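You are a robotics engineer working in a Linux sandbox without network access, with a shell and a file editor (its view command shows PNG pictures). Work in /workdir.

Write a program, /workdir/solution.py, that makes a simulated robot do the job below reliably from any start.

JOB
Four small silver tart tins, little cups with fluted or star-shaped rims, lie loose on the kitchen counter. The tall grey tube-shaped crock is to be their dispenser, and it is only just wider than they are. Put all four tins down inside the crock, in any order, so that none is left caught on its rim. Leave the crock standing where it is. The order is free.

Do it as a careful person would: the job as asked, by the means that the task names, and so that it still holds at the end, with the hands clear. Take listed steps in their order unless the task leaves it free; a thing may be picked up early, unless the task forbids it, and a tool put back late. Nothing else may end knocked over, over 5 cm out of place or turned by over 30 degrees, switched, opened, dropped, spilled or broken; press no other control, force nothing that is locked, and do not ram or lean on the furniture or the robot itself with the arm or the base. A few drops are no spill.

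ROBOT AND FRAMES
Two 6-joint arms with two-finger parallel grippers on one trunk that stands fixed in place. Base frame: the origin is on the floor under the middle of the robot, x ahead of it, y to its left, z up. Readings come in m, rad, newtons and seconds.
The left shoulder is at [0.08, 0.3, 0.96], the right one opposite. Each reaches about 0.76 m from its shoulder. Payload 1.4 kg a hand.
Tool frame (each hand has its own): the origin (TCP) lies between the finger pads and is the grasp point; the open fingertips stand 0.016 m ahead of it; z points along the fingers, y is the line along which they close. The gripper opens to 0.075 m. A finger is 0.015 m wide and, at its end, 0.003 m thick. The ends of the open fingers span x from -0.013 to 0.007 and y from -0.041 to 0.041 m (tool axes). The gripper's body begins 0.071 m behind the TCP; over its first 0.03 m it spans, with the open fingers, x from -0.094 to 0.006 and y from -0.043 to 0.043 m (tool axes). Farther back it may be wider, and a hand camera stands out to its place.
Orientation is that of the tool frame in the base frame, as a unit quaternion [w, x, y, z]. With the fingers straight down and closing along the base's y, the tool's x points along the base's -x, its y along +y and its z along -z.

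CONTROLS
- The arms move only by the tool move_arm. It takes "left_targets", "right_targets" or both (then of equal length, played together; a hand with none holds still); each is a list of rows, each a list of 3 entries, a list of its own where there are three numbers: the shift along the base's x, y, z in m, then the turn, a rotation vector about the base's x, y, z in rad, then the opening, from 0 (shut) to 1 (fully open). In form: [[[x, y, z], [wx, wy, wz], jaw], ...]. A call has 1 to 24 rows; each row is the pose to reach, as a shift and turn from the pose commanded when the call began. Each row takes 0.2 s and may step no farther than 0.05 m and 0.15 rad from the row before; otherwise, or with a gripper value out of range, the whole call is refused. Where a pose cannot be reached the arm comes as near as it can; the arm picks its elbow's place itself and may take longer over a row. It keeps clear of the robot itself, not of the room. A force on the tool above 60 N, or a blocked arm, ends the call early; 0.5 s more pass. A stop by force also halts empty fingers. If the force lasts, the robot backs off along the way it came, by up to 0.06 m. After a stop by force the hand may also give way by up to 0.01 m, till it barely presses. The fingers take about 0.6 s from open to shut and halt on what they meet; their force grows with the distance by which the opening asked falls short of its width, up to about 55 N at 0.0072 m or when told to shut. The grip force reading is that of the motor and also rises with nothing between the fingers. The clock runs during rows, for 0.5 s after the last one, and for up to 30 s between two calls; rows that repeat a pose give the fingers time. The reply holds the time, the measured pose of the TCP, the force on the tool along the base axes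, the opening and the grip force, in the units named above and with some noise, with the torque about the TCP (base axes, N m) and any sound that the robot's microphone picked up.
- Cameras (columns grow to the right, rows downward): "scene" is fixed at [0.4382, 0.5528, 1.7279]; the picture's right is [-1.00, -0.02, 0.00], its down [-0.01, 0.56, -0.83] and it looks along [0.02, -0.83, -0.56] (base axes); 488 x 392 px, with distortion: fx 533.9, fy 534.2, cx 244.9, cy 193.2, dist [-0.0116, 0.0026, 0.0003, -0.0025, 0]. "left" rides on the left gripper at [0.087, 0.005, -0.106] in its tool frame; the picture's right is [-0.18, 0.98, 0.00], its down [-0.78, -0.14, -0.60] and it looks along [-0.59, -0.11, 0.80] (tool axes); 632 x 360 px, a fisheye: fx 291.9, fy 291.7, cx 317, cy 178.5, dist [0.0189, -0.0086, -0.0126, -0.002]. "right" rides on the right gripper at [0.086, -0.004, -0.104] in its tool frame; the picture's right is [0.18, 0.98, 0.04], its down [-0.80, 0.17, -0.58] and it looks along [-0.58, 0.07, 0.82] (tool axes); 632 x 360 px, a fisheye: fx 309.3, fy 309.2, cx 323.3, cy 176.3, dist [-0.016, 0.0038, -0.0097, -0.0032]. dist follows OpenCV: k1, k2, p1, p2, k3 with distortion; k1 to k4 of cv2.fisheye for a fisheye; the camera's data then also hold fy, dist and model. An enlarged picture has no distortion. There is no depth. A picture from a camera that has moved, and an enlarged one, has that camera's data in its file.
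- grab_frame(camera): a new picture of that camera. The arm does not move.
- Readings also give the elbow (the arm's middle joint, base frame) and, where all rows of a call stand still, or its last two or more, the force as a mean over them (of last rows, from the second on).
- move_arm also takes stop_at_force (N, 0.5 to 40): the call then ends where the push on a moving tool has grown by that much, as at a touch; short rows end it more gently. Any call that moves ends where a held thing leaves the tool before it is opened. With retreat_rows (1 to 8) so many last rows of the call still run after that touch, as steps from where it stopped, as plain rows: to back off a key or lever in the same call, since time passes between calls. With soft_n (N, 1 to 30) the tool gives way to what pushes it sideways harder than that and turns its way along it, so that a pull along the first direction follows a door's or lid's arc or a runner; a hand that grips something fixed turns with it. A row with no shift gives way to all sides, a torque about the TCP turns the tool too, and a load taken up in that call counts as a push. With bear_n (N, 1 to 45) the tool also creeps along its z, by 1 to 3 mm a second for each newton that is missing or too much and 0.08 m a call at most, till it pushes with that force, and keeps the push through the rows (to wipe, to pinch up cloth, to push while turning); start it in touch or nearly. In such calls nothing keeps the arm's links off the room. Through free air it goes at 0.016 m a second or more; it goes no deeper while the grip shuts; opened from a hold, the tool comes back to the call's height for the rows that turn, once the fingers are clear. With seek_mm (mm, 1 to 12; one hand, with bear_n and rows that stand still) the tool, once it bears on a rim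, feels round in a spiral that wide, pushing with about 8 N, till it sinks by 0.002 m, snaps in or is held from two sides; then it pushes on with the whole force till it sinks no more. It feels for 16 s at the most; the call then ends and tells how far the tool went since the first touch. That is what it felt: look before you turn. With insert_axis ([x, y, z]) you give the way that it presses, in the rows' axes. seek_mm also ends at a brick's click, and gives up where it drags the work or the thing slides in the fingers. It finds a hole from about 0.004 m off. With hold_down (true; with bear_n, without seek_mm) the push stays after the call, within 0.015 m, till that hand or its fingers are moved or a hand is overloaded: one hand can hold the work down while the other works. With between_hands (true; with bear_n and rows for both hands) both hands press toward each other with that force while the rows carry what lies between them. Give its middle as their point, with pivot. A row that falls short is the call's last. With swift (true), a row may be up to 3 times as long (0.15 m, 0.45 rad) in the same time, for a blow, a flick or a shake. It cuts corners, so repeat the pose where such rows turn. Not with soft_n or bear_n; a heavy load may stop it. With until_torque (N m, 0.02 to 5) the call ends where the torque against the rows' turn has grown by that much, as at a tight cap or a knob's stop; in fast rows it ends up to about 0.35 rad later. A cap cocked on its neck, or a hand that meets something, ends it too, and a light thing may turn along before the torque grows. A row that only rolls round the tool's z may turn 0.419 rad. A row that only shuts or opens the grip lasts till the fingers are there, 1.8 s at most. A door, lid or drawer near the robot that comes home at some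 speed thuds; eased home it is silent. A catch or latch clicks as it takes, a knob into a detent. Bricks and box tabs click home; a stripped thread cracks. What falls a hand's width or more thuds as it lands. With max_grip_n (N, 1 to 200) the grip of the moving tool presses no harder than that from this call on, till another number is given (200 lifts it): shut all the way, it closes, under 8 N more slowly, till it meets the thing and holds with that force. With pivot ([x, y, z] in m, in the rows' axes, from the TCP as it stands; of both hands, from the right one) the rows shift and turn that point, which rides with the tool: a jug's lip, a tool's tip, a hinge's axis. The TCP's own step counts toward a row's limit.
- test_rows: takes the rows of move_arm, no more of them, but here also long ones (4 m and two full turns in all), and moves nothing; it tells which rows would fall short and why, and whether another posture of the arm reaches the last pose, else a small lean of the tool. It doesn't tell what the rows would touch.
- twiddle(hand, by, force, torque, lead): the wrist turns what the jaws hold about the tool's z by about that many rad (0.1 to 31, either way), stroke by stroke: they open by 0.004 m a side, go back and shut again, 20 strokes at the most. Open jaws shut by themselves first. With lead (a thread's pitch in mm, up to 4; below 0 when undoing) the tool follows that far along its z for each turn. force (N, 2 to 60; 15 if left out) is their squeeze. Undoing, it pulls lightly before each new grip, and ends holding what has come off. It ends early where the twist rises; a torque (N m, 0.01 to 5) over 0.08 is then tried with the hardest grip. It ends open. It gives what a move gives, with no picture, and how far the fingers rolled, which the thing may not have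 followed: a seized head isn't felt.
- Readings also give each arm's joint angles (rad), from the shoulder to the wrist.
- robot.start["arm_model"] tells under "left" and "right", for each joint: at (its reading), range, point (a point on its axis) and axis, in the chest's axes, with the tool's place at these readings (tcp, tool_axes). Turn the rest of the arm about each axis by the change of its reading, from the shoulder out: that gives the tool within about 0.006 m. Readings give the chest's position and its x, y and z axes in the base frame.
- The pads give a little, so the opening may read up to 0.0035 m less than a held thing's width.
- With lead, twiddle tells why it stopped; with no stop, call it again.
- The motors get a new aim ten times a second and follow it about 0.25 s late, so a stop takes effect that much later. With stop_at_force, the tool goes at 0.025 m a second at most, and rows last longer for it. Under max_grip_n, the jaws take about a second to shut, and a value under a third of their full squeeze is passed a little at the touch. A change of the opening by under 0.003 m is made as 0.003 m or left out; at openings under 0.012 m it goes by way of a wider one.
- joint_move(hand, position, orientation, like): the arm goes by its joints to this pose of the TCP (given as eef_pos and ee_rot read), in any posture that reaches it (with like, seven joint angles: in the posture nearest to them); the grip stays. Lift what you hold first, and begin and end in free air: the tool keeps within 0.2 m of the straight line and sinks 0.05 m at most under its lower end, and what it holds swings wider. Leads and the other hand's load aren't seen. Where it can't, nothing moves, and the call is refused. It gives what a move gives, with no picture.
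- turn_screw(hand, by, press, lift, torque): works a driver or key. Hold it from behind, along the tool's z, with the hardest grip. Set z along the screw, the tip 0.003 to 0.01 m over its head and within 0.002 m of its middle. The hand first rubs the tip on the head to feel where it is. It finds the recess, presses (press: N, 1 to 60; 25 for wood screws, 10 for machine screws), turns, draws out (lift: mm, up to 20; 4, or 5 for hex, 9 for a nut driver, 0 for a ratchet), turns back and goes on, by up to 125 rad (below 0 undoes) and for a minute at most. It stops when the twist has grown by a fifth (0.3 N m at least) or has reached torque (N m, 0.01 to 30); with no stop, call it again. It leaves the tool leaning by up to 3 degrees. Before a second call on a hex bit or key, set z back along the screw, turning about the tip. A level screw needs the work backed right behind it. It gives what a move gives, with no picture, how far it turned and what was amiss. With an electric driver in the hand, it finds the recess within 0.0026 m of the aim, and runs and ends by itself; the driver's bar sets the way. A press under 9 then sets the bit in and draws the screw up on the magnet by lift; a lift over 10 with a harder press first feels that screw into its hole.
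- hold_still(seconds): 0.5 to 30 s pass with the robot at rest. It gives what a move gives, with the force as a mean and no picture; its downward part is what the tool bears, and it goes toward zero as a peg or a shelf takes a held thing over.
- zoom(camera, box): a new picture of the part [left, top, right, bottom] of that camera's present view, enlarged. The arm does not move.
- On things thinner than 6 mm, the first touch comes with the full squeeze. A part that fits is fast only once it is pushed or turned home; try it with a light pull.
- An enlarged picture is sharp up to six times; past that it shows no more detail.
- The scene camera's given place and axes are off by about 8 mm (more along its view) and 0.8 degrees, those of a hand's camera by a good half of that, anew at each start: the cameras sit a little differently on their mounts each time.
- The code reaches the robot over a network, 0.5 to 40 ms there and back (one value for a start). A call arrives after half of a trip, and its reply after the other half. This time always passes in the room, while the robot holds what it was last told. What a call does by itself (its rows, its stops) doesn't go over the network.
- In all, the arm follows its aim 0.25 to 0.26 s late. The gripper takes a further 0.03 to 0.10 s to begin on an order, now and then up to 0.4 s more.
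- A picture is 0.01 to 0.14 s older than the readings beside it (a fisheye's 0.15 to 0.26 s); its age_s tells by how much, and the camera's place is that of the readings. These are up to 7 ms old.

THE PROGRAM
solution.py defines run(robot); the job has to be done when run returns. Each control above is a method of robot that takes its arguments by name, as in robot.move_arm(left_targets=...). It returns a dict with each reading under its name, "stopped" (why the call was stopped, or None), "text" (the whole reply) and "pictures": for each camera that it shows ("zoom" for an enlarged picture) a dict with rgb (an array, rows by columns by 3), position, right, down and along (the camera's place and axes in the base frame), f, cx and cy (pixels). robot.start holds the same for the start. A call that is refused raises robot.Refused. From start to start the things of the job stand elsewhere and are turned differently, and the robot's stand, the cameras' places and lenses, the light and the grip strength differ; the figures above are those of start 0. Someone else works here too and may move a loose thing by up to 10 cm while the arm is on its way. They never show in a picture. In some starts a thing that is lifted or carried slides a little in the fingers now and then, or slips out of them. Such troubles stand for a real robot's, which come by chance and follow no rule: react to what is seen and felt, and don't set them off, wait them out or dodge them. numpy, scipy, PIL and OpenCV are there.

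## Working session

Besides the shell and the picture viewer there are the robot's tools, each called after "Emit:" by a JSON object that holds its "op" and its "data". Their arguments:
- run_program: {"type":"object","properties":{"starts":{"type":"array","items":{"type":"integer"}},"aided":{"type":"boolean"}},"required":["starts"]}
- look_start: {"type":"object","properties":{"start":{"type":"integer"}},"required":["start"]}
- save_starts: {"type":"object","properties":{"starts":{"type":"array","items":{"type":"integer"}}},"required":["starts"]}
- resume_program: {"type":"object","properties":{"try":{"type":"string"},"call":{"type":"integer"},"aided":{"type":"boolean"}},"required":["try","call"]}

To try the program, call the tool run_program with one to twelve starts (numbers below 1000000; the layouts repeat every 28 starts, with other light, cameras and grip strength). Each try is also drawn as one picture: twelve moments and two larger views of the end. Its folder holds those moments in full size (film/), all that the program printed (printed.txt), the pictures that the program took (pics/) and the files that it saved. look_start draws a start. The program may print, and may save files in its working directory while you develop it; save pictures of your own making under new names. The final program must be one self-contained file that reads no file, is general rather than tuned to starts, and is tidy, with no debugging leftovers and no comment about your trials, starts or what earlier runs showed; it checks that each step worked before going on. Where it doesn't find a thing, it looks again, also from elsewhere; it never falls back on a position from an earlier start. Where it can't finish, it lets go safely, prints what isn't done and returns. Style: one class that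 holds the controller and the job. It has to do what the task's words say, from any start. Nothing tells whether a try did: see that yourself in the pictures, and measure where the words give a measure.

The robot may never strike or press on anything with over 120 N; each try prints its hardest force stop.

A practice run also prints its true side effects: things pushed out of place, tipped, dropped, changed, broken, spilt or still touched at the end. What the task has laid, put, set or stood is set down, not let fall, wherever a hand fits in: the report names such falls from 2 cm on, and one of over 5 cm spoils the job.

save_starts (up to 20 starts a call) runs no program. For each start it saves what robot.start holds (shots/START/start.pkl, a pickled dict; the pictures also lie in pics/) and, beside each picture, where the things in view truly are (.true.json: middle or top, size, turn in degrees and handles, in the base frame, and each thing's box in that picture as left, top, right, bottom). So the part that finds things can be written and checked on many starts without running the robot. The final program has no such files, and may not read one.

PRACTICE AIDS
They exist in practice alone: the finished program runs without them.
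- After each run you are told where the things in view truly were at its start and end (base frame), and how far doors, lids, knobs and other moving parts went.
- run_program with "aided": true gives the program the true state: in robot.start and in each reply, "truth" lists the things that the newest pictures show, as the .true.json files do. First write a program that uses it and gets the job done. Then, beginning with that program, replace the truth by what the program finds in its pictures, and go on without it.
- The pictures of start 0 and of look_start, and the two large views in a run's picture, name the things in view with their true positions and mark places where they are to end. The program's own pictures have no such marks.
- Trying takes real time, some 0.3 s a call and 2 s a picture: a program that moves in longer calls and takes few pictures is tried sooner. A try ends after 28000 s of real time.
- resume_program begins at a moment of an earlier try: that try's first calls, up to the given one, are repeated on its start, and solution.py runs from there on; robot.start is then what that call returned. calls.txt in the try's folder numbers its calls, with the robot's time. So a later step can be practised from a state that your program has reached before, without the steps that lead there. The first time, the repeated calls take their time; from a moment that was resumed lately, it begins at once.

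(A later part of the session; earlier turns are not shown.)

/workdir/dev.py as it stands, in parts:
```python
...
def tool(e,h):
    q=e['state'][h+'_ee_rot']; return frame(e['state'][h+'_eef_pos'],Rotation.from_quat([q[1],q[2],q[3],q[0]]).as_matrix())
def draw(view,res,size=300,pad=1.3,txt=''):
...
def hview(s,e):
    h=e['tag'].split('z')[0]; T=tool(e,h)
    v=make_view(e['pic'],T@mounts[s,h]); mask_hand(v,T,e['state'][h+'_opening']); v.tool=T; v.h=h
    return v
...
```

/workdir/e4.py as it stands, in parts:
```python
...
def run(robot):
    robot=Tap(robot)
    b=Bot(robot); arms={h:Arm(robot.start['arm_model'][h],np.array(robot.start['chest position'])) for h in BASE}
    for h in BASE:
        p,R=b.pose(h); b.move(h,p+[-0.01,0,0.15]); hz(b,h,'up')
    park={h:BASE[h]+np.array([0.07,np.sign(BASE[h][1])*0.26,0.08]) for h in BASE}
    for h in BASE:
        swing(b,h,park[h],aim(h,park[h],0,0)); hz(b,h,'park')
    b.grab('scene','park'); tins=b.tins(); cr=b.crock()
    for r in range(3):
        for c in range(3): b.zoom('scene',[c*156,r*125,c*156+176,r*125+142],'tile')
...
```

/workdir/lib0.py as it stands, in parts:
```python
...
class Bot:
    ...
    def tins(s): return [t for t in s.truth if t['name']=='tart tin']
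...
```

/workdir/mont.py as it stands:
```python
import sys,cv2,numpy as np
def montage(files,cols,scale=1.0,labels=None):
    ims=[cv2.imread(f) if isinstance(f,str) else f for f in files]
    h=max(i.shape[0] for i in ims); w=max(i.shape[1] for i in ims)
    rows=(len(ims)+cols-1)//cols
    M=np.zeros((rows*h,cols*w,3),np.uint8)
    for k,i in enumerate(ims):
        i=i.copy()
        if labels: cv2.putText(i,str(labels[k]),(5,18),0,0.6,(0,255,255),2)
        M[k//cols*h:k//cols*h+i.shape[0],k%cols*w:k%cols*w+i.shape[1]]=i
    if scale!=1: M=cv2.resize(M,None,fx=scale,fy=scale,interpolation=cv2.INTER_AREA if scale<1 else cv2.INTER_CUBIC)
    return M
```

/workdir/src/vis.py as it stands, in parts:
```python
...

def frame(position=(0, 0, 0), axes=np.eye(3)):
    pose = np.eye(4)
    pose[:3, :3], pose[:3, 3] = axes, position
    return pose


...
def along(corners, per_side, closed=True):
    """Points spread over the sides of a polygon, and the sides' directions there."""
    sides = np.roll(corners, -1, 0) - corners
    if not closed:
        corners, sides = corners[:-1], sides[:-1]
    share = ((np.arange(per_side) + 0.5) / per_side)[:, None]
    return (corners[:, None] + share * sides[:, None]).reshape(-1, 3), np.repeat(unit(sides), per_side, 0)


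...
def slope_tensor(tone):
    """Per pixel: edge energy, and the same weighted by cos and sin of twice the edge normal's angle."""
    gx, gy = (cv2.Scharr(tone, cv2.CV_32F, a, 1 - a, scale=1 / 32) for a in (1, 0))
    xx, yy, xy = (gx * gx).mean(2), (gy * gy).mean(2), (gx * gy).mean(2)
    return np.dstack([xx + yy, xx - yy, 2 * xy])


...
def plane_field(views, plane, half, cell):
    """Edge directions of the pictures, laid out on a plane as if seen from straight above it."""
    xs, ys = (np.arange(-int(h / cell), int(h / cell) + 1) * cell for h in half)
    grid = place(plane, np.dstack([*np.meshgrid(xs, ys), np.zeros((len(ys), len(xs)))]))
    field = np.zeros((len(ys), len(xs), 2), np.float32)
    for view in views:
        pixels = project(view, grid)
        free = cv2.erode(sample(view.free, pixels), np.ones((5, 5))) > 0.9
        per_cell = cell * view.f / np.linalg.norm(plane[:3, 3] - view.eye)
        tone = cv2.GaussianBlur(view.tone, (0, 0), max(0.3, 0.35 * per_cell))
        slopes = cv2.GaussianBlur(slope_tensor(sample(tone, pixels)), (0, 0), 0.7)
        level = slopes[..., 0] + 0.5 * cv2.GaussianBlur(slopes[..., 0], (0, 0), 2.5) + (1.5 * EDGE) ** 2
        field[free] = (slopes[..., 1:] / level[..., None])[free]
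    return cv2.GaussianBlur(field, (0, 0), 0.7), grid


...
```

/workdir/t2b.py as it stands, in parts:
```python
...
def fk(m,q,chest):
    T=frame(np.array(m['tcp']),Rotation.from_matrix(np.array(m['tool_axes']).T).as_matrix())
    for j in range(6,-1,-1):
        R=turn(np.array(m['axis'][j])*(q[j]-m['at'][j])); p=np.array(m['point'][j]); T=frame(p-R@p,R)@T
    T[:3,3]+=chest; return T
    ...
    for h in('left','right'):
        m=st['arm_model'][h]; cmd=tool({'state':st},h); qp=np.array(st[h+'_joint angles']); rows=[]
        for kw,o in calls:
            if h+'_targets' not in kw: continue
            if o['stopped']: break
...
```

```bash
cd /workdir && cat > src/main.py <<'E'
"""Puts four tart tins down inside the tall crock.

The scene camera finds the crock and the tins by their rims. Each tin is pinched by its near wall, lowered
into the crock's mouth and let go, all under the eye of the hand's camera, which is first set right by
where its own fingers show. Poses are 4 x 4 matrices; a thing's origin is the middle of its rim.
"""
from functools import partial
from itertools import product
from types import SimpleNamespace

import cv2
import numpy as np
from numpy.linalg import inv, norm
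from scipy.spatial.transform import Rotation

TIN_COUNT = 4
USUAL_WIDTH = 0.066

# Shapes, in tin widths. A thing's kind is the number of lobes of its rim.
TIN_WAVES = {5: 0.198, 6: 0.113, 10: 0.058}
TIN_RADIUS, TIN_HEIGHT, TIN_WALL, TIN_TAPER = 0.466, 0.295, 0.025, 0.735
CROCK = 0
CROCK_BORE, CROCK_RADIUS, CROCK_FOOT, CROCK_SIDE = 0.621, 0.691, 0.668, 2.02
CROCK_HEIGHT, HANDLE_REACH = 2.08, 1.4

# A finger's outline in the tool frame, from its root over the tip and back, with the jaws shut.
FINGER = np.array([[6, 26, -64], [6, 26, -56], [6.3, 20.8, -44], [6.1, 7.7, -12.1], [5.9, 2.8, 15.8],
                   [5.5, 0, 15.1], [-5, 0, 15.2], [-17.3, 0, 1.6], [-43, 1.7, -26.8], [-75, 3.5, -62]]) / 1000
# Balls (x, y, z, radius) that cover the fingers, the gripper, the wrist and the camera.
HAND = np.array([[0, 0, 0, 18], [-10, 0, -30, 28], [-45, 0, -50, 25], [-19, 20, -78, 30], [-19, -20, -78, 30],
                 [-69, 20, -78, 30], [-69, -20, -78, 30], [-44, 0, -120, 32], [-44, 0, -166, 50],
                 [-44, 0, -230, 45], [35, 0, -125, 22], [90, 0, -113, 28]]) / 1000

WIDE, AJAR, LOOSE, SHUT = 0.075, 0.0225, 0.014, 0.0
GRIP_FORCE = 20
WALL_SLOPE, MOST_TILT = np.radians(26), np.radians(64)
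FAINT_EDGE = 0.012
SURE, POSSIBLE = 0.48, 0.3

UP = np.array([0.0, 0.0, 1.0])
DOWN = np.diag([-1.0, 1.0, -1.0])


# Geometry

def unit(vectors):
    return vectors / (norm(vectors, axis=-1, keepdims=True) + 1e-12)


def level(vector):
    return unit(vector * [1, 1, 0])


def bearing(vector):
    return np.arctan2(vector[1], vector[0])


def turn(vector):
    return Rotation.from_rotvec(vector).as_matrix()


def turn_between(pose, goal):
    return Rotation.from_matrix(goal[:3, :3] @ pose[:3, :3].T).as_rotvec()


def frame(position=(0, 0, 0), axes=np.eye(3)):
    pose = np.eye(4)
    pose[:3, :3], pose[:3, 3] = axes, position
    return pose


def origin(pose):
    return pose[:3, 3]


def axis(pose):
    return pose[:3, 2]


def shifted(pose, shift):
    return frame(shift) @ pose


def turned(pose, rotation, pivot):
    return frame(pivot - rotation @ pivot, rotation) @ pose


def place(pose, points):
    return np.asarray(points) @ pose[:3, :3].T + origin(pose)


def ring(radius, height, count=30):
    angle = np.arange(count) * 2 * np.pi / count
    return np.column_stack([radius * np.cos(angle), radius * np.sin(angle), np.full(count, height)])


def along(corners, per_side, closed=True):
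    """Points spread over the sides of a polygon, and the sides' directions there."""
    sides = np.roll(corners, -1, 0) - corners
    if not closed:
        corners, sides = corners[:-1], sides[:-1]
    share = ((np.arange(per_side) + 0.5) / per_side)[:, None]
    return (corners[:, None] + share * sides[:, None]).reshape(-1, 3), np.repeat(unit(sides), per_side, 0)


# Models. An edge is a point, the point across from it if it is a band (else the same), and a direction.

def line(points, ways):
    return np.stack([points, points, ways], 1)


def band(corners, other_corners, per_side):
    return np.stack([along(other_corners, per_side)[0], *along(corners, per_side)], 1)


def tin_radius(kind, angle=np.arange(30) * np.pi / 15):
    return TIN_RADIUS * (1 + TIN_WAVES[kind] * np.cos(kind * angle))


def tin_hull(pose, width, margin=0.0):
    return place(pose, width * np.vstack([ring(0.5 + margin, 0), ring(0.35 + margin, -TIN_HEIGHT)]))


def tin_edges(kind, eye):
    """The rim, and as much of the floor's border as the wall leaves in sight."""
    radius = tin_radius(kind)
    floor = line(*along(ring(radius * TIN_TAPER, -TIN_HEIGHT), 2))
    rays = floor[:, :1] + unit(eye - floor[:, :1]) * np.linspace(0.04, 1, 25)[:, None]
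    x, y, z = np.moveaxis(rays, 2, 0)
    wall = tin_radius(kind, np.arctan2(y, x)) * (1 + (1 - TIN_TAPER - 2 * TIN_WALL) * z / TIN_HEIGHT - 2 * TIN_WALL)
    hidden = ((z < 0.02) & (np.hypot(x, y) > wall - 0.005)).any(1)
    return np.concatenate([band(ring(radius, 0), ring(radius - TIN_WALL, 0), 3), floor[~hidden]])


def crock_edges(eye):
    """The rim, the near half of the foot and the outline of both sides."""
    bore, foot = ring(CROCK_BORE, 0, 72), line(*along(ring(CROCK_FOOT, -CROCK_SIDE, 72), 1))[::2]
    edges = [line(*along(bore, 1)), band(bore, ring(CROCK_RADIUS, 0, 72), 1),
             foot[foot[:, 0, :2] @ eye[:2] > CROCK_FOOT ** 2]]
    spread = np.arccos(min(1, CROCK_RADIUS / norm(eye[:2])))
    side = np.array([[CROCK_RADIUS, 0, -0.15], [CROCK_FOOT, 0, -CROCK_SIDE]])
    edges += [line(*along(side @ turn((bearing(eye) + angle) * UP).T, 16, False)) for angle in (-spread, spread)]
    return np.concatenate(edges)


def rims(kind):
    """The rim of a kind of thing in each of its distinct turns: (turn, points, directions)."""
    if kind == CROCK:
        circles = [along(ring(radius, 0, 90), 1) for radius in (CROCK_BORE, CROCK_BORE, CROCK_RADIUS)]
        return [(np.eye(3), *np.concatenate(circles, 1))]
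    points, ways = along(ring(tin_radius(kind) - TIN_WALL / 2, 0), 4)
    turns = [turn(yaw * UP) for yaw in np.radians(np.arange(0, 360 // kind, 6))]
    return [(axes, points @ axes.T, ways @ axes.T) for axes in turns]


def fingers(opening):
    return [(FINGER + [0, opening / 2, 0]) * [1, side, 1] for side in (1, -1)]


# Pictures

def camera_pose(picture):
    axes = np.column_stack([picture[key] for key in ("right", "down", "along")])
    return frame(picture["position"], Rotation.from_matrix(axes).as_matrix())


def slope_tensor(tone):
    """Per pixel: edge energy, and the same weighted by cos and sin of twice the edge normal's angle."""
    gx, gy = (cv2.Scharr(tone, cv2.CV_32F, order, 1 - order, scale=1 / 32) for order in (1, 0))
    xx, yy, xy = (gx * gx).mean(2), (gy * gy).mean(2), (gx * gy).mean(2)
    return np.dstack([xx + yy, xx - yy, 2 * xy])


def make_view(picture, pose):
    """A picture made ready for edge matching; free marks the pixels that may be used."""
    tone = np.log(np.asarray(picture["rgb"], np.float32) + 30)
    grey = tone.mean(2, keepdims=True)
    tone = cv2.GaussianBlur(grey, (0, 0), 0.8)[..., None] + 2 * cv2.GaussianBlur(tone - grey, (0, 0), 1.3)
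    free = np.zeros(tone.shape[:2], np.float32)
    free[3:-3, 3:-3] = 1
    return SimpleNamespace(eye=origin(pose), axes=pose[:3, :3], f=picture["f"], tone=tone, free=free,
                           middle=np.array([picture["cx"], picture["cy"]]), slopes=slope_tensor(tone))


def project(view, points):
    local = (points - view.eye) @ view.axes
    return view.middle + view.f * local[..., :2] / np.maximum(local[..., 2:], 0.01)


def sample(image, pixels):
    if pixels.ndim == 2:
        return sample(image, pixels[None])[0]
    return cv2.remap(image, np.clip(pixels, -9, 9999).astype(np.float32), None, cv2.INTER_LINEAR)


def cover(view, points):
    """Leaves what a convex body hides out of the view."""
    outline = cv2.convexHull(np.int32(project(view, points)))
    cv2.fillConvexPoly(view.free, outline, 0)
    cv2.polylines(view.free, [outline], True, 0, 8)


def cover_hand(view, tool, opening):
    for finger in fingers(opening):
        root = [finger[0, 0], finger[-1, 1], finger[0, 2]]
        for corner, next_corner in zip(finger, finger[1:]):
            cover(view, place(tool, [root, corner, next_corner]))
        cover(view, place(tool, list(product((-0.094, 0.008), (0, 1.2 * finger[0, 1]), (-0.062, -0.11)))))


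def edge_peaks(view, edges, reach):
    """How clearly the picture shows each edge at each sideways step of up to reach pixels, and their normals."""
    steps = np.arange(-reach, reach + 0.1, 0.5)
    first, second = project(view, edges[:, 0]), project(view, edges[:, 1])
    normals = unit(project(view, edges[:, 0] + 1e-4 * edges[:, 2]) - first)[:, ::-1] * [1, -1]
    half = np.abs(((second - first) * normals).sum(1, keepdims=True)) / 2
    half = np.where(half > 0, np.maximum(half, 1.1), 0)
    nx, ny = normals[:, :1], normals[:, 1:]
    strength = 0
    for side in (-1, 1):
        pixels = (first + second)[:, None] / 2 + (steps + side * half)[..., None] * normals[:, None]
        total, cos2, sin2 = np.moveaxis(sample(view.slopes, pixels), 2, 0)
        aligned = 2.5 * (cos2 * (nx * nx - ny * ny) + sin2 * 2 * nx * ny) - 1.5 * total
        strength = strength + np.maximum(aligned, 0) ** 0.25 * sample(view.free, pixels) / 2
    strength = strength ** 2
    crest = strength >= cv2.dilate(strength, np.ones((1, 5)))
    crest[:, [0, -1]] = False
    share = strength / (cv2.dilate(strength, np.ones((1, 21))) + 1e-9)
    return steps, crest * share * strength ** 2 / (strength ** 2 + FAINT_EDGE ** 2), normals


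def fit(view, model, start, scale, slack):
    """Moves a model till its edges lie on the picture's; slack is how far (m, rad) it may be off.

    Gives the pose and the share of the edges in sight that the picture bears out."""
    pose, prior = start, np.diag(np.repeat(slack, 3) ** -2.0)
    for reach in (14, 10, 7, 5, 4, 4):
        edges = model(place(inv(pose), view.eye) / scale) @ pose[:3, :3].T
        edges[:, :2] = edges[:, :2] * scale + origin(pose)
        in_sight = sample(view.free, project(view, edges[:, 0])) > 0.9
        if in_sight.mean() < 0.4:
            return pose, 0.0
        steps, peaks, normals = edge_peaks(view, edges[in_sight], reach)
        points = edges[in_sight, :2].mean(1)
        local = (points - view.eye) @ view.axes
        pull = np.column_stack([normals, -(normals * local[:, :2]).sum(1) / local[:, 2]])
        pull = view.f / local[:, 2:] * pull @ view.axes.T
        jacobian = np.hstack([pull, np.cross(points - origin(pose), pull)])
        moved, change = np.r_[origin(pose) - origin(start), turn_between(start, pose)], np.zeros(6)
        for blur in reach * np.geomspace(0.45, 0.2, 6):
            belief = peaks * np.exp(-0.5 * ((steps - (jacobian @ change)[:, None]) / blur) ** 2)
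            mass = belief.sum(1) + 1e-9
            weighted = jacobian.T * (mass / (mass + 0.3) / (2 * blur) ** 2)
            change = np.linalg.solve(weighted @ jacobian + prior, weighted @ (belief @ steps / mass) - prior @ moved)
        pose = frame(origin(pose) + change[:3], turn(change[3:]) @ pose[:3, :3])
    return pose, (peaks * np.exp(-0.5 * steps ** 2)).max(1).mean()


def fit_thing(view, kind, guess, width):
    model = crock_edges if kind == CROCK else partial(tin_edges, kind)
    pose, quality = fit(view, model, guess, width, (0.1 * norm(origin(guess) - view.eye), 0.2))
    return SimpleNamespace(kind=kind, pose=pose, quality=quality)


def find_mount(picture, mount, opening):
    """A hand camera's pose in its tool frame, corrected by where the dark fingers show, and the fit's quality."""
    view = make_view(picture, mount)
    one, other = fingers(opening)
    points, ways = np.concatenate([along(one[2:-1], 8, False), along(other[-2:1:-1], 8, False)], 1)
    inward = 5 * unit(project(view, points + 1e-4 * ways) - project(view, points))[:, ::-1] * [1, -1]
    shifts = np.mgrid[-9:10, -7:8, -9:10].reshape(3, -1).T * 0.0015
    pixels, grey = project(view, points + shifts[:, None]), view.tone.mean(2)
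    contrast = np.tanh(2 * (sample(grey, pixels - inward) - sample(grey, pixels + inward))).mean(1)
    pose, quality = fit(view, lambda eye: line(points, ways), frame(shifts[contrast.argmax()]), 1, (0.005, 0.004))
    return inv(pose) @ mount, quality


def plane_field(views, grid, cell):
    """The pictures' edge directions, laid out on a flat grid of points as if seen from straight above it."""
    field = np.zeros((*grid.shape[:2], 2), np.float32)
    for view in views:
        pixels = project(view, grid)
        free = cv2.erode(sample(view.free, pixels), np.ones((5, 5))) > 0.9
        if free.any():
            per_cell = cell * view.f / norm(grid[free].mean(0) - view.eye)
            tone = cv2.GaussianBlur(view.tone, (0, 0), max(0.3, 0.35 * per_cell))
            slopes = cv2.GaussianBlur(slope_tensor(sample(tone, pixels)), (0, 0), 0.7)
            energy = slopes[..., 0] + 0.5 * cv2.GaussianBlur(slopes[..., 0], (0, 0), 2.5) + (1.5 * FAINT_EDGE) ** 2
            field[free] = (slopes[..., 1:] / energy[..., None])[free]
    return cv2.GaussianBlur(field, (0, 0), 0.7)


def likely_rims(views, plane, reach, kinds, width, doubt, count):
    """The likeliest rims within reach of a plane's origin, as (kind, pose).

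    The plane's distance may be off by the share doubt; a rim is put at the depth that its size tells."""
    cell, pad = width / 60, 52
    ticks = cell * np.arange(-int(reach / cell) - pad, int(reach / cell) + pad + 1)
    grid = place(plane, np.stack(np.meshgrid(ticks, ticks, 0.0), -1)[:, :, 0])
    field, grid = plane_field(views, grid, cell), grid[pad:-pad, pad:-pad]
    best, which, shapes = np.full(grid.shape[:2], -1, np.float32), np.zeros(grid.shape[:2], int), []
    for kind in kinds:
        scales = 1 + np.linspace(-doubt, doubt, 2 * round(doubt / (0.025 if kind == CROCK else 0.04)) + 1)
        for (axes, points, ways), scale in product(rims(kind), scales):
            votes = np.column_stack([ways[:, 1] ** 2 - ways[:, 0] ** 2, -2 * ways[:, 0] * ways[:, 1]])
            columns, rows, _ = np.rint(points * scale * width / cell + pad).astype(int).T
            stamp = np.zeros((2 * pad + 1, 2 * pad + 1, 2), np.float32)
            np.add.at(stamp, (rows, columns), votes / len(votes))
            score = cv2.matchTemplate(field, stamp, cv2.TM_CCORR)
            which[score > best] = len(shapes)
            np.maximum(best, score, out=best)
            shapes.append((kind, axes, scale))
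    found, eye = [], views[0].eye
    for _ in range(count):
        row, column = np.unravel_index(best.argmax(), best.shape)
        kind, axes, scale = shapes[which[row, column]]
        found.append((kind, frame(eye + (grid[row, column] - eye) / scale, plane[:3, :3] @ axes)))
        cv2.circle(best, (int(column), int(row)), min(30, len(best) // 8), -1, -1)
    return found


def find_near(view, thing, width, reach, doubt=0.08):
    """The best match for a thing within reach of where it is expected; nearer ones are preferred."""
    guesses = [(thing.kind, thing.pose)] + likely_rims([view], thing.pose, reach, [thing.kind], width, doubt, 4)
    found = [fit_thing(view, kind, guess, width) for kind, guess in guesses]
    return max(found, key=lambda seen: (seen.quality > SURE, seen.quality - 3 * apart(seen, thing)))


def find_askew(view, thing, width, reach):
    """As find_near, for a tin that may lean any way. None if it isn't there."""
    for tilt in sorted(product(np.radians([0, -18, 18, -36, 36]), repeat=2), key=norm)[:21]:
        guess = SimpleNamespace(kind=thing.kind, pose=thing.pose @ frame(axes=turn([*tilt, 0])))
        seen = find_near(view, guess, width, reach, 0.12)
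        if seen.quality > SURE:
            return seen
    return None


def apart(thing, other):
    return norm(origin(thing.pose) - origin(other.pose))


# Arms

def make_arm(name, start):
    model, chest = start["arm_model"][name], np.array(start["chest position"])
    points, axes = np.array(model["point"]) + chest, np.array(model["axis"])
    base = np.r_[points[0, :2], points[1, 2]]
    wrist = points[6] + axes[6] * ((points[5] - points[6]) @ axes[6])
    upper, fore, link = points[3] - points[1], points[4] - points[3], wrist - points[4]
    return SimpleNamespace(
        name=name, base=base, shoulder=norm(points[1] - base), upper=norm(upper), fore=norm(fore), link=norm(link),
        wrist=np.array(model["tool_axes"]) @ (wrist - chest - model["tcp"]),
        most_fold=np.arccos(unit(fore) @ unit(link)) - model["at"][4] + model["range"][4][1],
        most_bend=np.ptp(model["range"][5]) / 2, most_roll=model["range"][6][1],
        opening=WIDE, mount=None, lean=np.eye(3), load=None, taken_at=None)


def hand_pose(point, heading, tilt, roll):
    """The fingers lean from straight down toward the heading by tilt."""
    return frame(point, turn(heading * UP) @ DOWN @ turn([0, -tilt, 0]) @ turn(roll * UP))


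def posture_of(arm, pose):
    """The arm's swing about its base, the TCP's place in the swung frame and the wrist's pitch, bend and roll."""
    swing = bearing(place(pose, arm.wrist) - arm.base)
    local = inv(frame(arm.base, turn(swing * UP))) @ pose
    return np.r_[swing, origin(local), Rotation.from_matrix(DOWN @ local[:3, :3]).as_euler("YXZ")]


def pose_of(arm, posture):
    local = frame(posture[1:4], DOWN @ Rotation.from_euler("YXZ", posture[4:]).as_matrix())
    return frame(arm.base, turn(posture[0] * UP)) @ local


def path_between(arm, start, goal, count):
    return [pose_of(arm, posture) for posture in np.linspace(posture_of(arm, start), posture_of(arm, goal), count + 1)]


def reaches(arm, pose):
    pitch, bend, roll = posture_of(arm, pose)[4:]
    wrist = place(pose, arm.wrist) - arm.base
    out, up = norm(wrist[:2]) - arm.shoulder + arm.link * np.sin(pitch), wrist[2] + arm.link * np.cos(pitch)
    span = np.hypot(out, up)
    if not 0.12 < span < arm.upper + arm.fore - 0.012:
        return False
    rise = np.arctan2(up, out) - np.arccos((span ** 2 + arm.fore ** 2 - arm.upper ** 2) / (2 * span * arm.fore))
    fold = rise + np.pi / 2 + pitch
    return min(arm.most_fold - fold, arm.most_bend - abs(bend), arm.most_roll - abs(roll)) > 0.06


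def steepest_pose(arm, point, heading, roll, least_tilt=WALL_SLOPE):
    """The least tilted pose at a point that the arm reaches, or None."""
    poses = (hand_pose(point, heading, tilt, roll) for tilt in np.arange(least_tilt, MOST_TILT, np.radians(2)))
    return next((pose for pose in poses if reaches(arm, pose)), None)


def tilt_of(pose):
    return np.arccos(np.clip(-pose[2, 2], -1, 1))


def raised(arm, pose, height):
    """The pose brought to a height, drawn in or tilted as far as it takes to reach it."""
    outward = level(origin(pose) - arm.base)
    pose = shifted(pose, (height - pose[2, 3]) * UP)
    for back, tilt in sorted(product(range(16), range(12)), key=lambda pair: pair[0] + 3 * pair[1]):
        option = shifted(turned(pose, turn(0.05 * tilt * np.cross(outward, UP)), origin(pose)), -0.01 * back * outward)
        if reaches(arm, option):
            return option
    return pose


class TinLoader:
    """The controller and the job. A step that doesn't work raises RuntimeError."""

    def __init__(self, robot):
        self.robot = robot
        self.readings = robot.start
        self.arms = [make_arm(name, robot.start) for name in ("left", "right")]
        picture = robot.start["pictures"]["scene"]
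        self.scene = make_view(picture, camera_pose(picture))
        self.width = USUAL_WIDTH
        self.counter = None
        self.crock = None
        self.tins = []
        self.glimpses = []
        self.inside = 0

    # Moving

    def pose(self, arm):
        w, x, y, z = self.readings[arm.name + "_ee_rot"]
        return frame(self.readings[arm.name + "_eef_pos"], Rotation.from_quat([x, y, z, w]).as_matrix())

    def opening(self, arm):
        return self.readings[arm.name + "_opening"]

    def travel_height(self):
        if self.counter is None:
            return self.arms[0].base[2] + 0.09
        return self.counter + CROCK_HEIGHT * self.width + 0.075

    def play(self, arm, steps, **options):
        rows = [[shift.tolist(), rotation.tolist(), arm.opening / WIDE] for shift, rotation in steps]
        self.readings = self.robot.move_arm(**{arm.name + "_targets": rows}, **options)
        if self.readings["stopped"]:
            raise RuntimeError(self.readings["stopped"])

    def move(self, arm, goal, pace=1.0):
        """Swings the hand to a pose. Rows count from the measured pose, so repeating a move takes out the lag."""
        start = self.pose(arm)
        rough = path_between(arm, start, goal, 20)
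        longest = max(max(norm(origin(b) - origin(a)) / 0.04, norm(turn_between(a, b)) / 0.12)
                      for a, b in zip(rough, rough[1:]))
        path = path_between(arm, start, goal, int(20 * longest / pace) + 1)
        for first in range(0, len(path) - 1, 16):
            begin, *poses = path[first:first + 17]
            self.play(arm, [(origin(pose) - origin(begin), turn_between(begin, pose)) for pose in poses + poses[-1:]])

    def settle(self, arm, goal, pace=1.0):
        for _ in range(3):
            self.move(arm, goal, pace)
            if norm(origin(goal) - origin(self.pose(arm))) < 0.012:
                return

    def set_jaws(self, arm, opening):
        arm.opening = opening
        self.play(arm, [(np.zeros(3), np.zeros(3))] * 4, max_grip_n=GRIP_FORCE)

    def rise(self, arm):
        pose = self.pose(arm)
        if pose[2, 3] < self.travel_height() - 0.02:
            drawn_in = shifted(pose, -0.01 * level(origin(pose) - arm.base))
            self.settle(arm, raised(arm, drawn_in, self.travel_height()), 0.7)

    def travel(self, arm, goal):
        """Takes the hand to a pose over the tops of the things, with the other arm out of the way."""
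        for other in self.arms:
            if other is not arm:
                self.park(other)
        self.rise(arm)
        self.settle(arm, goal)

    def park(self, arm, swing=1.2):
        heading = swing * np.sign(arm.base[1])
        pose = hand_pose(arm.base + turn(heading * UP) @ [0.29, 0, 0], heading, 0, 0)
        goal = raised(arm, pose, self.travel_height())
        if norm(origin(goal) - origin(self.pose(arm))) > 0.075:
            self.rise(arm)
            self.move(arm, goal)

    def close_in(self, arm, aim, way):
        """Comes along way to the pose that aim gives from a new look, in ever shorter steps."""
        last_steps = 0
        for _ in range(14):
            goal = aim()
            gap = origin(goal) - origin(self.pose(arm))
            ahead, aside = gap @ way, norm(np.cross(gap, way))
            if ahead < 0.003 + 0.0015 * last_steps and aside < 0.002 + 0.0007 * last_steps:
                return
            stand_off = max(0.4 * ahead - 0.005, 0 if aside < 0.007 else min(2 * aside, 0.04))
            last_steps += stand_off == 0
            self.move(arm, shifted(goal, -stand_off * way), 0.4)
        raise RuntimeError("the hand doesn't come to rest on its aim")

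    # Looking with the scene camera

    def scene_view(self, middle, factor):
        whole = np.array(self.scene.free.shape[::-1])
        part = whole // factor
        corner = np.clip(middle - part // 2, 0, whole - part)
        box = [int(value) for value in (*corner, *(corner + part))]
        picture = self.robot.zoom(camera="scene", box=box)["pictures"]["zoom"]
        return make_view(picture, camera_pose(picture))

    def scene_things(self, tiles, height, kinds, doubt, count):
        """Yields the likeliest things with their rim near a height, each checked in an enlarged picture."""
        plane = frame([0.5, 0, height])
        for kind, pose in likely_rims(tiles, plane, 0.75, kinds, self.width, doubt, count):
            depth, span = (1, 4.2) if kind == CROCK else (0, 2.4)
            middle = origin(pose) - depth * self.width * UP
            pixels = span * self.width * self.scene.f / norm(middle - self.scene.eye)
            view = self.scene_view(project(self.scene, middle), np.clip(len(self.scene.free) / pixels, 1, 6))
            guesses = likely_rims([view], pose, 0.02, kinds, self.width, 0.04, 2)
            yield max((fit_thing(view, *guess, self.width) for guess in guesses), key=lambda seen: seen.quality)

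    def stand_on_counter(self, thing):
        """Slides a thing along the scene camera's line of sight till it stands on the counter."""
        ray = origin(thing.pose) - self.scene.eye
        height = self.counter + self.width * (CROCK_HEIGHT if thing.kind == CROCK else TIN_HEIGHT)
        upright = turn(bearing(thing.pose[:3, 0]) * UP)
        thing.pose = frame(self.scene.eye + ray * (height - self.scene.eye[2]) / ray[2], upright)

    def survey(self):
        """With the arms aside, finds the crock and the tins on the counter."""
        for swing in (1.2, 0.8, 1.5):
            for arm in self.arms:
                self.park(arm, swing)
            whole = np.array(self.scene.free.shape[::-1])
            tiles = [self.scene_view(whole * share, 2.75) for share in product((0, 0.5, 1), repeat=2)]
            crocks = self.scene_things(tiles, self.travel_height() - 0.06, [CROCK], 0.15, 5)
            crock = next((seen for seen in crocks if seen.quality > SURE), None)
            if crock:
                break
        else:
            raise RuntimeError("the crock isn't in sight")
        height = crock.pose[2, 3] - (CROCK_HEIGHT - TIN_HEIGHT) * self.width
        found = [seen for seen in self.scene_things(tiles, height, TIN_WAVES, 0, TIN_COUNT + 3)
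                 if seen.quality > POSSIBLE]
        if self.counter is None:
            self.measure(crock)
        for thing in (crock, *found):
            self.stand_on_counter(thing)
        self.crock, self.tins = crock, []
        self.note_tins(found)
        self.glimpses = [origin(seen.pose) for seen in found if seen.quality <= SURE]

    def note_tins(self, found):
        for seen in found:
            outside = norm((origin(seen.pose) - origin(self.crock.pose))[:2]) > CROCK_RADIUS * self.width
            if seen.quality > SURE and outside and all(apart(seen, tin) > 0.75 * self.width for tin in self.tins):
                self.tins.append(seen)

    # Looking with the hands' cameras

    def hand_picture(self, arm):
        rows, columns = np.shape(self.robot.start["pictures"][arm.name]["rgb"])[:2]
        box = [(columns - rows) // 2, 0, (columns + rows) // 2, rows]
        return self.robot.zoom(camera=arm.name, box=box)["pictures"]["zoom"]

    def calibrate(self, arm):
        picture = self.hand_picture(arm)
        mount, quality = find_mount(picture, inv(self.pose(arm)) @ camera_pose(picture), self.opening(arm))
        if quality < SURE:
            raise RuntimeError(f"the {arm.name} camera doesn't show its fingers")
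        arm.mount = mount

    def true_pose(self, arm):
        """The tool's pose, with the lean that its readings miss."""
        pose = self.pose(arm)
        return turned(pose, arm.lean, origin(pose))

    def look(self, arm):
        if arm.mount is None:
            self.calibrate(arm)
        tool = self.true_pose(arm)
        view = make_view(self.hand_picture(arm), tool @ arm.mount)
        cover_hand(view, tool, self.opening(arm))
        return view

    def locate(self, arm, view, thing):
        """Finds a standing thing anew. As it is upright, it also tells how the hand truly leans."""
        for reach, doubt in ((0.025, 0.08), (0.14, 0.2)):
            seen = find_near(view, thing, self.width, reach, doubt)
            if seen.quality > SURE:
                righting = turn(np.cross(axis(seen.pose), UP))
                if Rotation.from_matrix(righting @ arm.lean).magnitude() < 0.2:
                    arm.lean = righting @ arm.lean
                    seen.pose = turned(seen.pose, righting, origin(self.pose(arm)))
                thing.pose = seen.pose
                return
        raise RuntimeError(f"the {'crock' if thing.kind == CROCK else 'tin'} isn't where it was")

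    def measure(self, crock):
        """Finds the size of the things and the counter's height from a far and a near look at the crock."""
        mouth = origin(crock.pose)
        arm = min(self.arms, key=lambda arm: norm(mouth - arm.base))
        outward, distance = level(mouth - arm.base), norm((mouth - arm.base)[:2])
        seen = SimpleNamespace(kind=CROCK, pose=frame(mouth))
        eyes, rays = [], []
        for short, above in ((0.24, 0.2), (0.1, 0.08)):
            point = mouth - short * outward + above * UP - max(0, distance - 0.7) * outward
            goal = hand_pose(point, bearing(outward), np.radians(48), np.sign(arm.base[1]) * np.pi / 2)
            self.travel(arm, raised(arm, goal, point[2]))
            self.locate(arm, self.look(arm), seen)
            eyes.append(origin(self.true_pose(arm) @ arm.mount))
            rays.append((origin(seen.pose) - eyes[-1]) / self.width)
        by_travel = norm(eyes[1] - eyes[0]) / norm(rays[1] - rays[0])
        by_scene = (self.scene.eye[2] - eyes[1][2]) / (rays[1][2] - (mouth - self.scene.eye)[2] / self.width)
        widths = [width for width in (by_travel, by_scene) if abs(width / USUAL_WIDTH - 1) < 0.2]
        if not widths:
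            raise RuntimeError("the looks at the crock don't agree")
        self.width = (sum(widths) + 0.5 * USUAL_WIDTH) / (len(widths) + 0.5)
        self.counter = eyes[1][2] + (rays[1][2] - CROCK_HEIGHT) * self.width
        self.debug = (by_travel, by_scene)

    def search(self):
        """Looks with the hands for tins that the scene camera doesn't see."""
        behind = SimpleNamespace(kind=None, pose=shifted(self.crock.pose, -0.5 * self.width * UP))
        self.stand_on_counter(behind)
        foot = frame([*origin(self.crock.pose)[:2], behind.pose[2, 3]])
        around = [spot for spot in place(foot, ring(0.2, 0, 8)) if norm(spot[:2]) < norm(origin(foot)[:2]) + 0.1]
        for spot in (*self.glimpses, origin(behind.pose), *around):
            arm = min(self.arms, key=lambda arm: norm(spot - arm.base))
            outward, distance = level(spot - arm.base), norm((spot - arm.base)[:2])
            height = self.travel_height() + 0.03
            out = np.clip(distance - 0.1, 0.25, min(0.6, norm((origin(foot) - arm.base)[:2]) - 0.05))
            tilt = np.clip(np.arctan2(distance - out, height - spot[2]), WALL_SLOPE, MOST_TILT)
            roll = np.copysign(np.pi / 2, np.cross(outward, origin(foot) - spot)[2])
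            self.travel(arm, raised(arm, hand_pose(arm.base + out * outward, bearing(outward), tilt, -roll), height))
            arm.lean = np.eye(3)
            view = self.look(arm)
            guesses = likely_rims([view], frame(spot), 0.22, TIN_WAVES, self.width, 0.12, 6)
            self.note_tins(fit_thing(view, *guess, self.width) for guess in guesses)
            if self.tins:
                return

    # Planning

    def pinch_point(self, tin, forward):
        """Where the TCP has to be to pinch the tin's near wall."""
        across = unit(np.cross(np.cross(axis(tin.pose), forward), axis(tin.pose)))
        return origin(tin.pose) - 0.49 * self.width * across + 0.003 * UP

    def clearance(self, pose):
        """How far the hand stays from the crock's side."""
        centres = place(pose, HAND[:, :3]) - origin(self.crock.pose)
        beside = norm(centres[:, :2], axis=1) - CROCK_RADIUS * self.width - HAND[:, 3]
        return np.maximum(beside, 4 * (centres[:, 2] - HAND[:, 3])).min()

    def pose_over_crock(self, arm, roll):
        outward = level(origin(self.crock.pose) - arm.base)
        point = origin(self.crock.pose) - 0.4 * self.width * outward + 0.04 * UP
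        return steepest_pose(arm, point, bearing(outward), roll)

    def plan(self, tin):
        """The arm and the pinch that tilt the hand least and keep it best clear of the crock and its handle."""
        plans = []
        for arm, roll in product(self.arms, (np.pi / 2, -np.pi / 2)):
            over = self.pose_over_crock(arm, roll)
            for veer in np.radians(np.arange(-75, 76, 15)) if over is not None else ():
                heading = bearing(origin(tin.pose) - arm.base) + veer
                forward = turn(heading * UP)[:, 0]
                pinch = steepest_pose(arm, self.pinch_point(tin, forward), heading, roll)
                if pinch is None:
                    continue
                above = raised(arm, shifted(pinch, -0.04 * forward), self.travel_height())
                room = min(self.clearance(pose) for pose in path_between(arm, above, pinch, 5))
                wanted = (HANDLE_REACH - CROCK_RADIUS) * self.width + 0.02
                behind = origin(pinch) - 0.03 * forward
                crowded = sum(max(0, 0.06 - norm(origin(other.pose) - behind)) for other in self.tins if other is not tin)
                cost = (30 * max(0, wanted - room) + 300 * max(0, 0.012 - room) + 40 * crowded + 0.4 * abs(veer)
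                        + 2 * (tilt_of(pinch) - WALL_SLOPE) ** 2 + 3 * (tilt_of(over) - WALL_SLOPE) ** 2
                        + 0.02 * abs(roll - posture_of(arm, self.pose(arm))[6]))
                if room > 0:
                    plans.append(SimpleNamespace(tin=tin, arm=arm, roll=roll, forward=forward, pinch=pinch,
                                                 above=above, cost=cost, room=room, veer=veer, over=over))
        return min(plans, key=lambda plan: plan.cost, default=None)

    # The job

    def pick(self, plan):
        """Pinches the tin and lifts it. False if it lies elsewhere by now and needs a new plan."""
        arm, tin = plan.arm, plan.tin

        def aim():
            self.locate(arm, self.look(arm), tin)
            point = self.pinch_point(tin, plan.forward) + 0.003 * plan.pinch[:3, 0]
            if norm((point - origin(plan.pinch))[:2]) > 0.035:
                raise LookupError
            return frame(point, plan.pinch[:3, :3])

        self.travel(arm, plan.above)
        if arm.mount is None:
            self.calibrate(arm)
        arm.lean, arm.opening = np.eye(3), AJAR
        try:
            self.move(arm, shifted(aim(), -0.06 * axis(plan.pinch)), 0.7)
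            self.close_in(arm, aim, axis(plan.pinch))
        except LookupError:
            self.rise(arm)
            return False
        arm.taken_at = self.pose(arm)
        level_hand = hand_pose(origin(arm.taken_at), bearing(plan.forward), WALL_SLOPE, plan.roll)
        arm.load = SimpleNamespace(kind=tin.kind, pose=inv(level_hand) @ tin.pose)
        self.set_jaws(arm, SHUT)
        self.check_grip(arm)
        self.move(arm, raised(arm, arm.taken_at, arm.taken_at[2, 3] + 0.04), 0.4)
        self.rise(arm)
        self.check_grip(arm)
        return True

    def holds(self, arm):
        return arm.load is not None and self.opening(arm) > 0.0005

    def check_grip(self, arm):
        if not self.holds(arm):
            raise RuntimeError("there is no tin in the fingers")

    def load_as_expected(self, arm):
        return SimpleNamespace(kind=arm.load.kind, pose=self.true_pose(arm) @ arm.load.pose)

    def deliver(self, arm, roll):
        """Lowers the held tin into the crock's mouth, lets it go and checks that it has gone down."""
        over = self.pose_over_crock(arm, roll)

        def aim():
            self.check_grip(arm)
            view = self.look(arm)
            seen = find_askew(view, self.load_as_expected(arm), self.width, 0.025)
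            if seen:
                arm.load.pose = inv(self.true_pose(arm)) @ seen.pose
            cover(view, tin_hull(self.load_as_expected(arm).pose, self.width, 0.05))
            self.locate(arm, view, self.crock)
            hull = tin_hull(turned(over, arm.lean, origin(over)) @ arm.load.pose, self.width)
            bottom = np.r_[(hull.min(0) + hull.max(0))[:2] / 2, hull[:, 2].min()]
            return shifted(over, origin(self.crock.pose) + 0.002 * level(axis(over)) - 0.011 * UP - bottom)

        self.settle(arm, raised(arm, over, self.travel_height()), 0.7)
        self.close_in(arm, aim, -UP)
        self.set_jaws(arm, LOOSE)
        self.move(arm, shifted(self.pose(arm), 0.015 * UP - 0.05 * axis(over)), 0.3)
        self.rise(arm)
        view = self.look(arm)
        on_finger = self.load_as_expected(arm)
        on_rim = SimpleNamespace(kind=arm.load.kind, pose=shifted(self.crock.pose, 0.2 * self.width * UP))
        arm.load = None
        for guess, reach in ((on_finger, 0.025), (on_rim, 0.05)):
            seen = find_askew(view, guess, self.width, reach)
            if seen and seen.pose[2, 3] > self.crock.pose[2, 3] - 0.3 * self.width:
                raise RuntimeError("the tin hasn't gone down into the crock")
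        self.locate(arm, view, self.crock)

    def let_go(self, arm):
        """Sets a tin that is still held back where it was taken, and lifts the open hand clear."""
        if self.holds(arm) and arm.opening == SHUT:
            if norm((origin(self.pose(arm)) - origin(arm.taken_at))[:2]) > 0.03:
                self.travel(arm, raised(arm, arm.taken_at, self.travel_height()))
            self.close_in(arm, lambda: arm.taken_at, -UP)
        arm.load = None
        if arm.opening < AJAR:
            self.set_jaws(arm, AJAR)
        self.rise(arm)

    def load_next_tin(self):
        plans = [plan for plan in map(self.plan, self.tins) if plan]
        if not plans:
            raise RuntimeError("no tin is within reach")
        plan = min(plans, key=lambda plan: plan.cost + 0.2 * norm(origin(plan.above) - origin(self.pose(plan.arm))))
        if self.pick(plan):
            self.tins = [tin for tin in self.tins if tin is not plan.tin]
            self.deliver(plan.arm, plan.roll)
            self.inside += 1

    def advance(self):
        """Takes the job one step further. True once a fresh look shows no tin outside the crock."""
        if not self.tins:
            self.survey()
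        if not self.tins and self.inside < TIN_COUNT:
            self.search()
        if not self.tins:
            return True
        self.load_next_tin()
        return False

    def attempt(self, step, *arguments):
        """Runs a step and gives its result; if it doesn't work, says so and gives None."""
        try:
            return step(*arguments)
        except (RuntimeError, self.robot.Refused) as trouble:
            print(f"Trouble at {self.readings['time']:.0f} s: {trouble}")
            return None

    def work(self):
        finished = False
        for _ in range(5 * TIN_COUNT):
            finished = self.attempt(self.advance)
            if finished:
                break
            if finished is None:
                self.tins = []
                for arm in self.arms:
                    self.attempt(self.let_go, arm)
        for arm in self.arms:
            self.attempt(self.park, arm)
        if finished and self.inside >= TIN_COUNT:
            print("All four tins are down inside the crock.")
        else:
            rest = "no other was found" if finished else "the rest could not be put in"
            print(f"Not done: {self.inside} of {TIN_COUNT} tins were seen to go into the crock; {rest}.")


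def run(robot):
    TinLoader(robot).work()
E
cat > src/wrap.py <<'E'


# ---- development wrapper
import pickle, time as _time, builtins, traceback
np.set_printoptions(suppress=True, precision=3, linewidth=200)
_f = open('out.txt', 'w')
def log(*a): builtins.print(*a, file=_f, flush=True)
def print(*a): builtins.print(*a); log('PRINT', *a)
def mm(v): return np.round(np.asarray(v) * 1000).astype(int).tolist()
class Tap:
    def __init__(s, r): s.r = r; s.log = []; s.start = r.start; s.last = r.start; s.truth = r.start.get('truth'); s.Refused = r.Refused; s.stack = []
    def __getattr__(s, k): return getattr(s.r, k)
    def move_arm(s, **kw):
        o = s.r.move_arm(**kw); h = 'left' if 'left_targets' in kw else 'right'; rows = kw[h + '_targets']
        err = np.array(o[h + '_eef_pos']) - s.last[h + '_eef_pos'] - rows[-1][0]
        extra = [l for l in o['text'].split('\n') if l and not l.startswith(('time', 'left', 'right', 'chest'))]
        log(f"  t={o['time']:.1f} {'/'.join(s.stack[-2:])} {h} n={len(rows)} d={mm(rows[-1][0])} rot={np.degrees(norm(rows[-1][1])):.0f} at {mm(o[h + '_eef_pos'])} err {mm(err)} F {o[h + '_contact_force']} open {o[h + '_opening']}", extra or '')
        s.last = o; return o
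    def zoom(s, **kw):
        o = s.r.zoom(**kw); p = dict(o['pictures']['zoom']); s.truth = o.get('truth')
        p['jpg'] = cv2.imencode('.jpg', p.pop('rgb')[..., ::-1], [cv2.IMWRITE_JPEG_QUALITY, 96])[1]
        s.log.append(dict(tag=kw['camera'] + 'z:' + '/'.join(s.stack[-2:]), pic=p, truth=s.truth, fits=[], state={k: v for k, v in s.last.items() if k not in ('pictures', 'truth', 'text')}))
        return o
def _mouth(cr):
    a = np.radians(cr['yaw'] - 90); k = (cr['size'][1] - cr['size'][0]) / 2
    return np.array([cr['centre'][0] - k * np.cos(a), cr['centre'][1] - k * np.sin(a), cr['foot_top_z'][1]])
def _err(tap, thing):
    if not tap.truth: return ''
    c = [_mouth(t) for t in tap.truth if 'crock' in t['name']] if thing.kind == CROCK else [np.r_[t['centre'][:2], t['centre'][2] + 0.01] for t in tap.truth if t['name'] == 'tart tin']
    return 'err %s' % mm(min((origin(thing.pose) - x for x in c), key=norm)) if c else ''
def run(robot):
    global fit_thing, find_near
    tap = Tap(robot); t0 = _time.process_time(); fit0, near0 = fit_thing, find_near
    def fit_thing(view, kind, guess, width):
        r = fit0(view, kind, guess, width)
        tap.log[-1]['fits'].append((kind, r.quality, inv(frame(view.eye, view.axes)) @ r.pose, width)); return r
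    def find_near(view, thing, *a):
        r = near0(view, thing, *a); tap.q = r.quality; return r
    def trace(name, after=None):
        f = getattr(TinLoader, name)
        def g(self, *a):
            tap.stack.append(name)
            if name == 'pick': p = a[0]; log('PICK', p.arm.name, 'kind', p.tin.kind, mm(origin(p.tin.pose)), 'roll %.0f tilt %.0f heading %.0f cost %.2f' % (np.degrees(p.roll), np.degrees(tilt_of(p.pinch)), np.degrees(bearing(axis(p.pinch))), p.cost))
            try: r = f(self, *a)
            finally: tap.stack.pop()
            if after: after(self, *a)
            return r
        setattr(TinLoader, name, g)
    def located(self, arm, view, thing):
        load = ''
        if arm.load is not None:
            q = max([f[1] for f in tap.log[-1]['fits'] if f[0]], default=0)
            load = 'load q %.2f %s %s %s' % (q, mm(origin(arm.load.pose)), axis(arm.load.pose).round(2), _err(tap, self.load_as_expected(arm)))
        log(f' pic {len(tap.log) - 1} LOC kind {thing.kind} q {tap.q:.2f}', mm(origin(thing.pose)), _err(tap, thing), 'lean', np.degrees(Rotation.from_matrix(arm.lean).as_rotvec()).round(1), load)
    def surveyed(self):
        log('SURVEY', len(tap.log), [(t.kind, round(float(t.quality), 2), mm(origin(t.pose))) for t in [self.crock] + self.tins], 'glimpses', [mm(g) for g in self.glimpses])
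    def measured(self, crock):
        tr = [t for t in tap.start.get('truth') or [] if 'crock' in t['name']]
        log('MEASURE', self.width, self.counter, *getattr(self, 'debug', ()), *([tr[0]['size'][2] / 2.085, tr[0]['foot_top_z'][0]] if tr else []))
    for n in ('pick', 'deliver', 'search', 'let_go', 'park', 'rise', 'travel', 'close_in', 'set_jaws', 'calibrate'): trace(n)
    trace('locate', located); trace('survey', surveyed); trace('measure', measured)
    job = TinLoader(tap)
    try:
        if 'hook' in globals(): hook(job, tap)
        job.work()
    except Exception: log(traceback.format_exc()); raise
    finally:
        pickle.dump(tap.log, open('log.pkl', 'wb'))
        print('time %.0f cpu %.0f pics %d' % (tap.last['time'], _time.process_time() - t0, len(tap.log)))
E
cat > tplan.py <<'E'
import sys,json,pickle,time
sys.path.insert(0,'src')
from main import *
from dev import mouth
deg=np.degrees
for s in range(28):
    t=json.load(open(f'shots/{s}/pics/000_scene.true.json'))['things']
    d=pickle.load(open(f'shots/{s}/start.pkl','rb'))
    cr=[x for x in t if 'crock' in x['name']][0]
    J=TinLoader(SimpleNamespace(start=d)); J.width=cr['size'][2]/2.085; J.counter=cr['foot_top_z'][0]
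    J.crock=SimpleNamespace(kind=0,pose=frame(mouth(cr)))
    J.tins=[SimpleNamespace(kind=6,pose=frame(x['centre'][:2]+[x['foot_top_z'][1]])) for x in t if x['name']=='tart tin']
    out=[];t0=time.time()
    while J.tins:
        P=[p for p in map(J.plan,J.tins) if p]
        if not P: out.append('NONE'); break
        p=min(P,key=lambda p:p.cost); J.tins=[x for x in J.tins if x is not p.tin]
        out.append('%s%+.0f v%+3.0f t%.0f/%.0f room%4.0f'%(p.arm.name[0],np.sign(p.roll),deg(p.veer),deg(tilt_of(p.pinch)),deg(tilt_of(p.over)),p.room*1000))
    print('%2d'%s,' | '.join(out),'%.1f'%(time.time()-t0))
E
python3 tplan.py
```

```text
 0 r-1 v +0 t26/26 room  70 | r-1 v +0 t26/26 room  88 | r+1 v+30 t26/26 room  73 | r-1 v-45 t38/26 room  78 0.6
 1 r-1 v +0 t26/28 room  96 | r+1 v +0 t26/28 room  76 | l+1 v +0 t26/38 room  86 | r+1 v+30 t26/28 room  88 1.2
 2 l+1 v +0 t26/38 room 191 | l+1 v +0 t26/38 room 146 | r-1 v +0 t26/44 room  85 | r-1 v +0 t26/44 room 110 1.2
 3 l+1 v +0 t26/36 room 118 | l+1 v +0 t26/36 room 102 | l-1 v +0 t26/36 room  74 | r+1 v +0 t26/42 room  89 1.6
 4 l+1 v +0 t26/40 room  66 | l+1 v +0 t26/40 room 139 | l+1 v +0 t26/40 room 116 | r+1 v+15 t36/56 room  95 1.2
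 5 r-1 v +0 t26/52 room 119 | r-1 v +0 t26/52 room 189 | r-1 v +0 t34/52 room  75 | r+1 v+15 t36/52 room  65 1.3
 6 l+1 v +0 t26/38 room 205 | l-1 v +0 t32/38 room  73 | l+1 v+15 t26/38 room  95 | l-1 v+30 t58/38 room  86 0.6
 7 l+1 v +0 t26/26 room  84 | r-1 v +0 t26/26 room  81 | r-1 v +0 t26/26 room 103 | l-1 v +0 t26/26 room  89 1.1
 8 l+1 v +0 t26/42 room 201 | l+1 v +0 t26/42 room 116 | l-1 v+15 t30/42 room  78 | r-1 v +0 t26/56 room  97 1.3
 9 r-1 v +0 t26/48 room 127 | r-1 v +0 t26/48 room  96 | r-1 v +0 t26/48 room 154 | r+1 v+15 t42/48 room  56 1.1
10 l+1 v +0 t26/44 room 215 | l+1 v +0 t26/44 room 107 | l+1 v+15 t36/44 room  76 | r-1 v +0 t32/54 room  74 1.1
11 r-1 v +0 t26/44 room 115 | r-1 v +0 t26/44 room 142 | r+1 v +0 t26/44 room  83 | r-1 v +0 t30/44 room 107 1.4
12 r-1 v +0 t26/54 room 136 | r-1 v +0 t26/54 room  71 | r-1 v +0 t26/54 room 141 | r-1 v +0 t26/54 room 196 1.2
13 l+1 v +0 t26/52 room 171 | l+1 v +0 t26/52 room 123 | l+1 v +0 t38/52 room 115 | r-1 v +0 t26/56 room 102 1.3
14 l+1 v +0 t26/32 room 107 | l+1 v+15 t26/32 room  68 | r-1 v +0 t26/40 room 121 | r+1 v+30 t44/40 room  73 1.4
15 l+1 v +0 t26/36 room 151 | l+1 v +0 t30/36 room  78 | l+1 v +0 t26/36 room  65 | r-1 v +0 t26/46 room  76 1.1
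16 l+1 v +0 t26/28 room 131 | l+1 v +0 t26/28 room 113 | l+1 v+30 t26/28 room  75 | r+1 v +0 t26/54 room  65 1.2
17 l+1 v +0 t26/40 room 178 | l+1 v +0 t26/40 room 124 | l+1 v +0 t36/40 room  98 | l-1 v+30 t48/40 room  82 0.7
18 r-1 v +0 t26/46 room 124 | r-1 v +0 t26/46 room 111 | r-1 v +0 t26/46 room  85 | r+1 v +0 t26/46 room  73 1.2
19 l+1 v +0 t26/46 room  68 | l+1 v +0 t26/46 room 139 | l+1 v +0 t26/46 room 141 | r-1 v +0 t26/52 room  66 1.2
20 l+1 v +0 t26/44 room 164 | l-1 v +0 t36/44 room  74 | l-1 v+30 t60/44 room  62 | NONE 0.5
21 r-1 v +0 t26/42 room 120 | r+1 v +0 t26/42 room  93 | r-1 v+15 t26/42 room  75 | l+1 v +0 t26/46 room  76 1.2
22 l+1 v +0 t26/30 room 164 | l+1 v +0 t26/30 room  90 | l+1 v+15 t26/30 room  78 | r+1 v +0 t26/48 room  80 1.2
23 l+1 v +0 t26/36 room  93 | l+1 v +0 t26/36 room 137 | l+1 v +0 t26/36 room 120 | r-1 v +0 t38/62 room  74 1.1
24 r-1 v +0 t26/44 room  91 | r-1 v +0 t26/44 room 110 | r-1 v +0 t26/44 room 191 | r+1 v+15 t26/44 room  79 1.1
25 l+1 v +0 t26/36 room  96 | l+1 v +0 t26/36 room 134 | l+1 v +0 t26/36 room 128 | r-1 v +0 t26/46 room 117 1.2
26 r-1 v +0 t26/32 room 162 | r-1 v +0 t26/32 room 139 | r+1 v+15 t26/32 room  83 | l-1 v-15 t26/38 room  86 1.3
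27 l+1 v +0 t26/26 room 102 | l-1 v +0 t26/26 room  80 | r+1 v +0 t26/30 room  69 | l-1 v +0 t26/26 room  62 1.1
```

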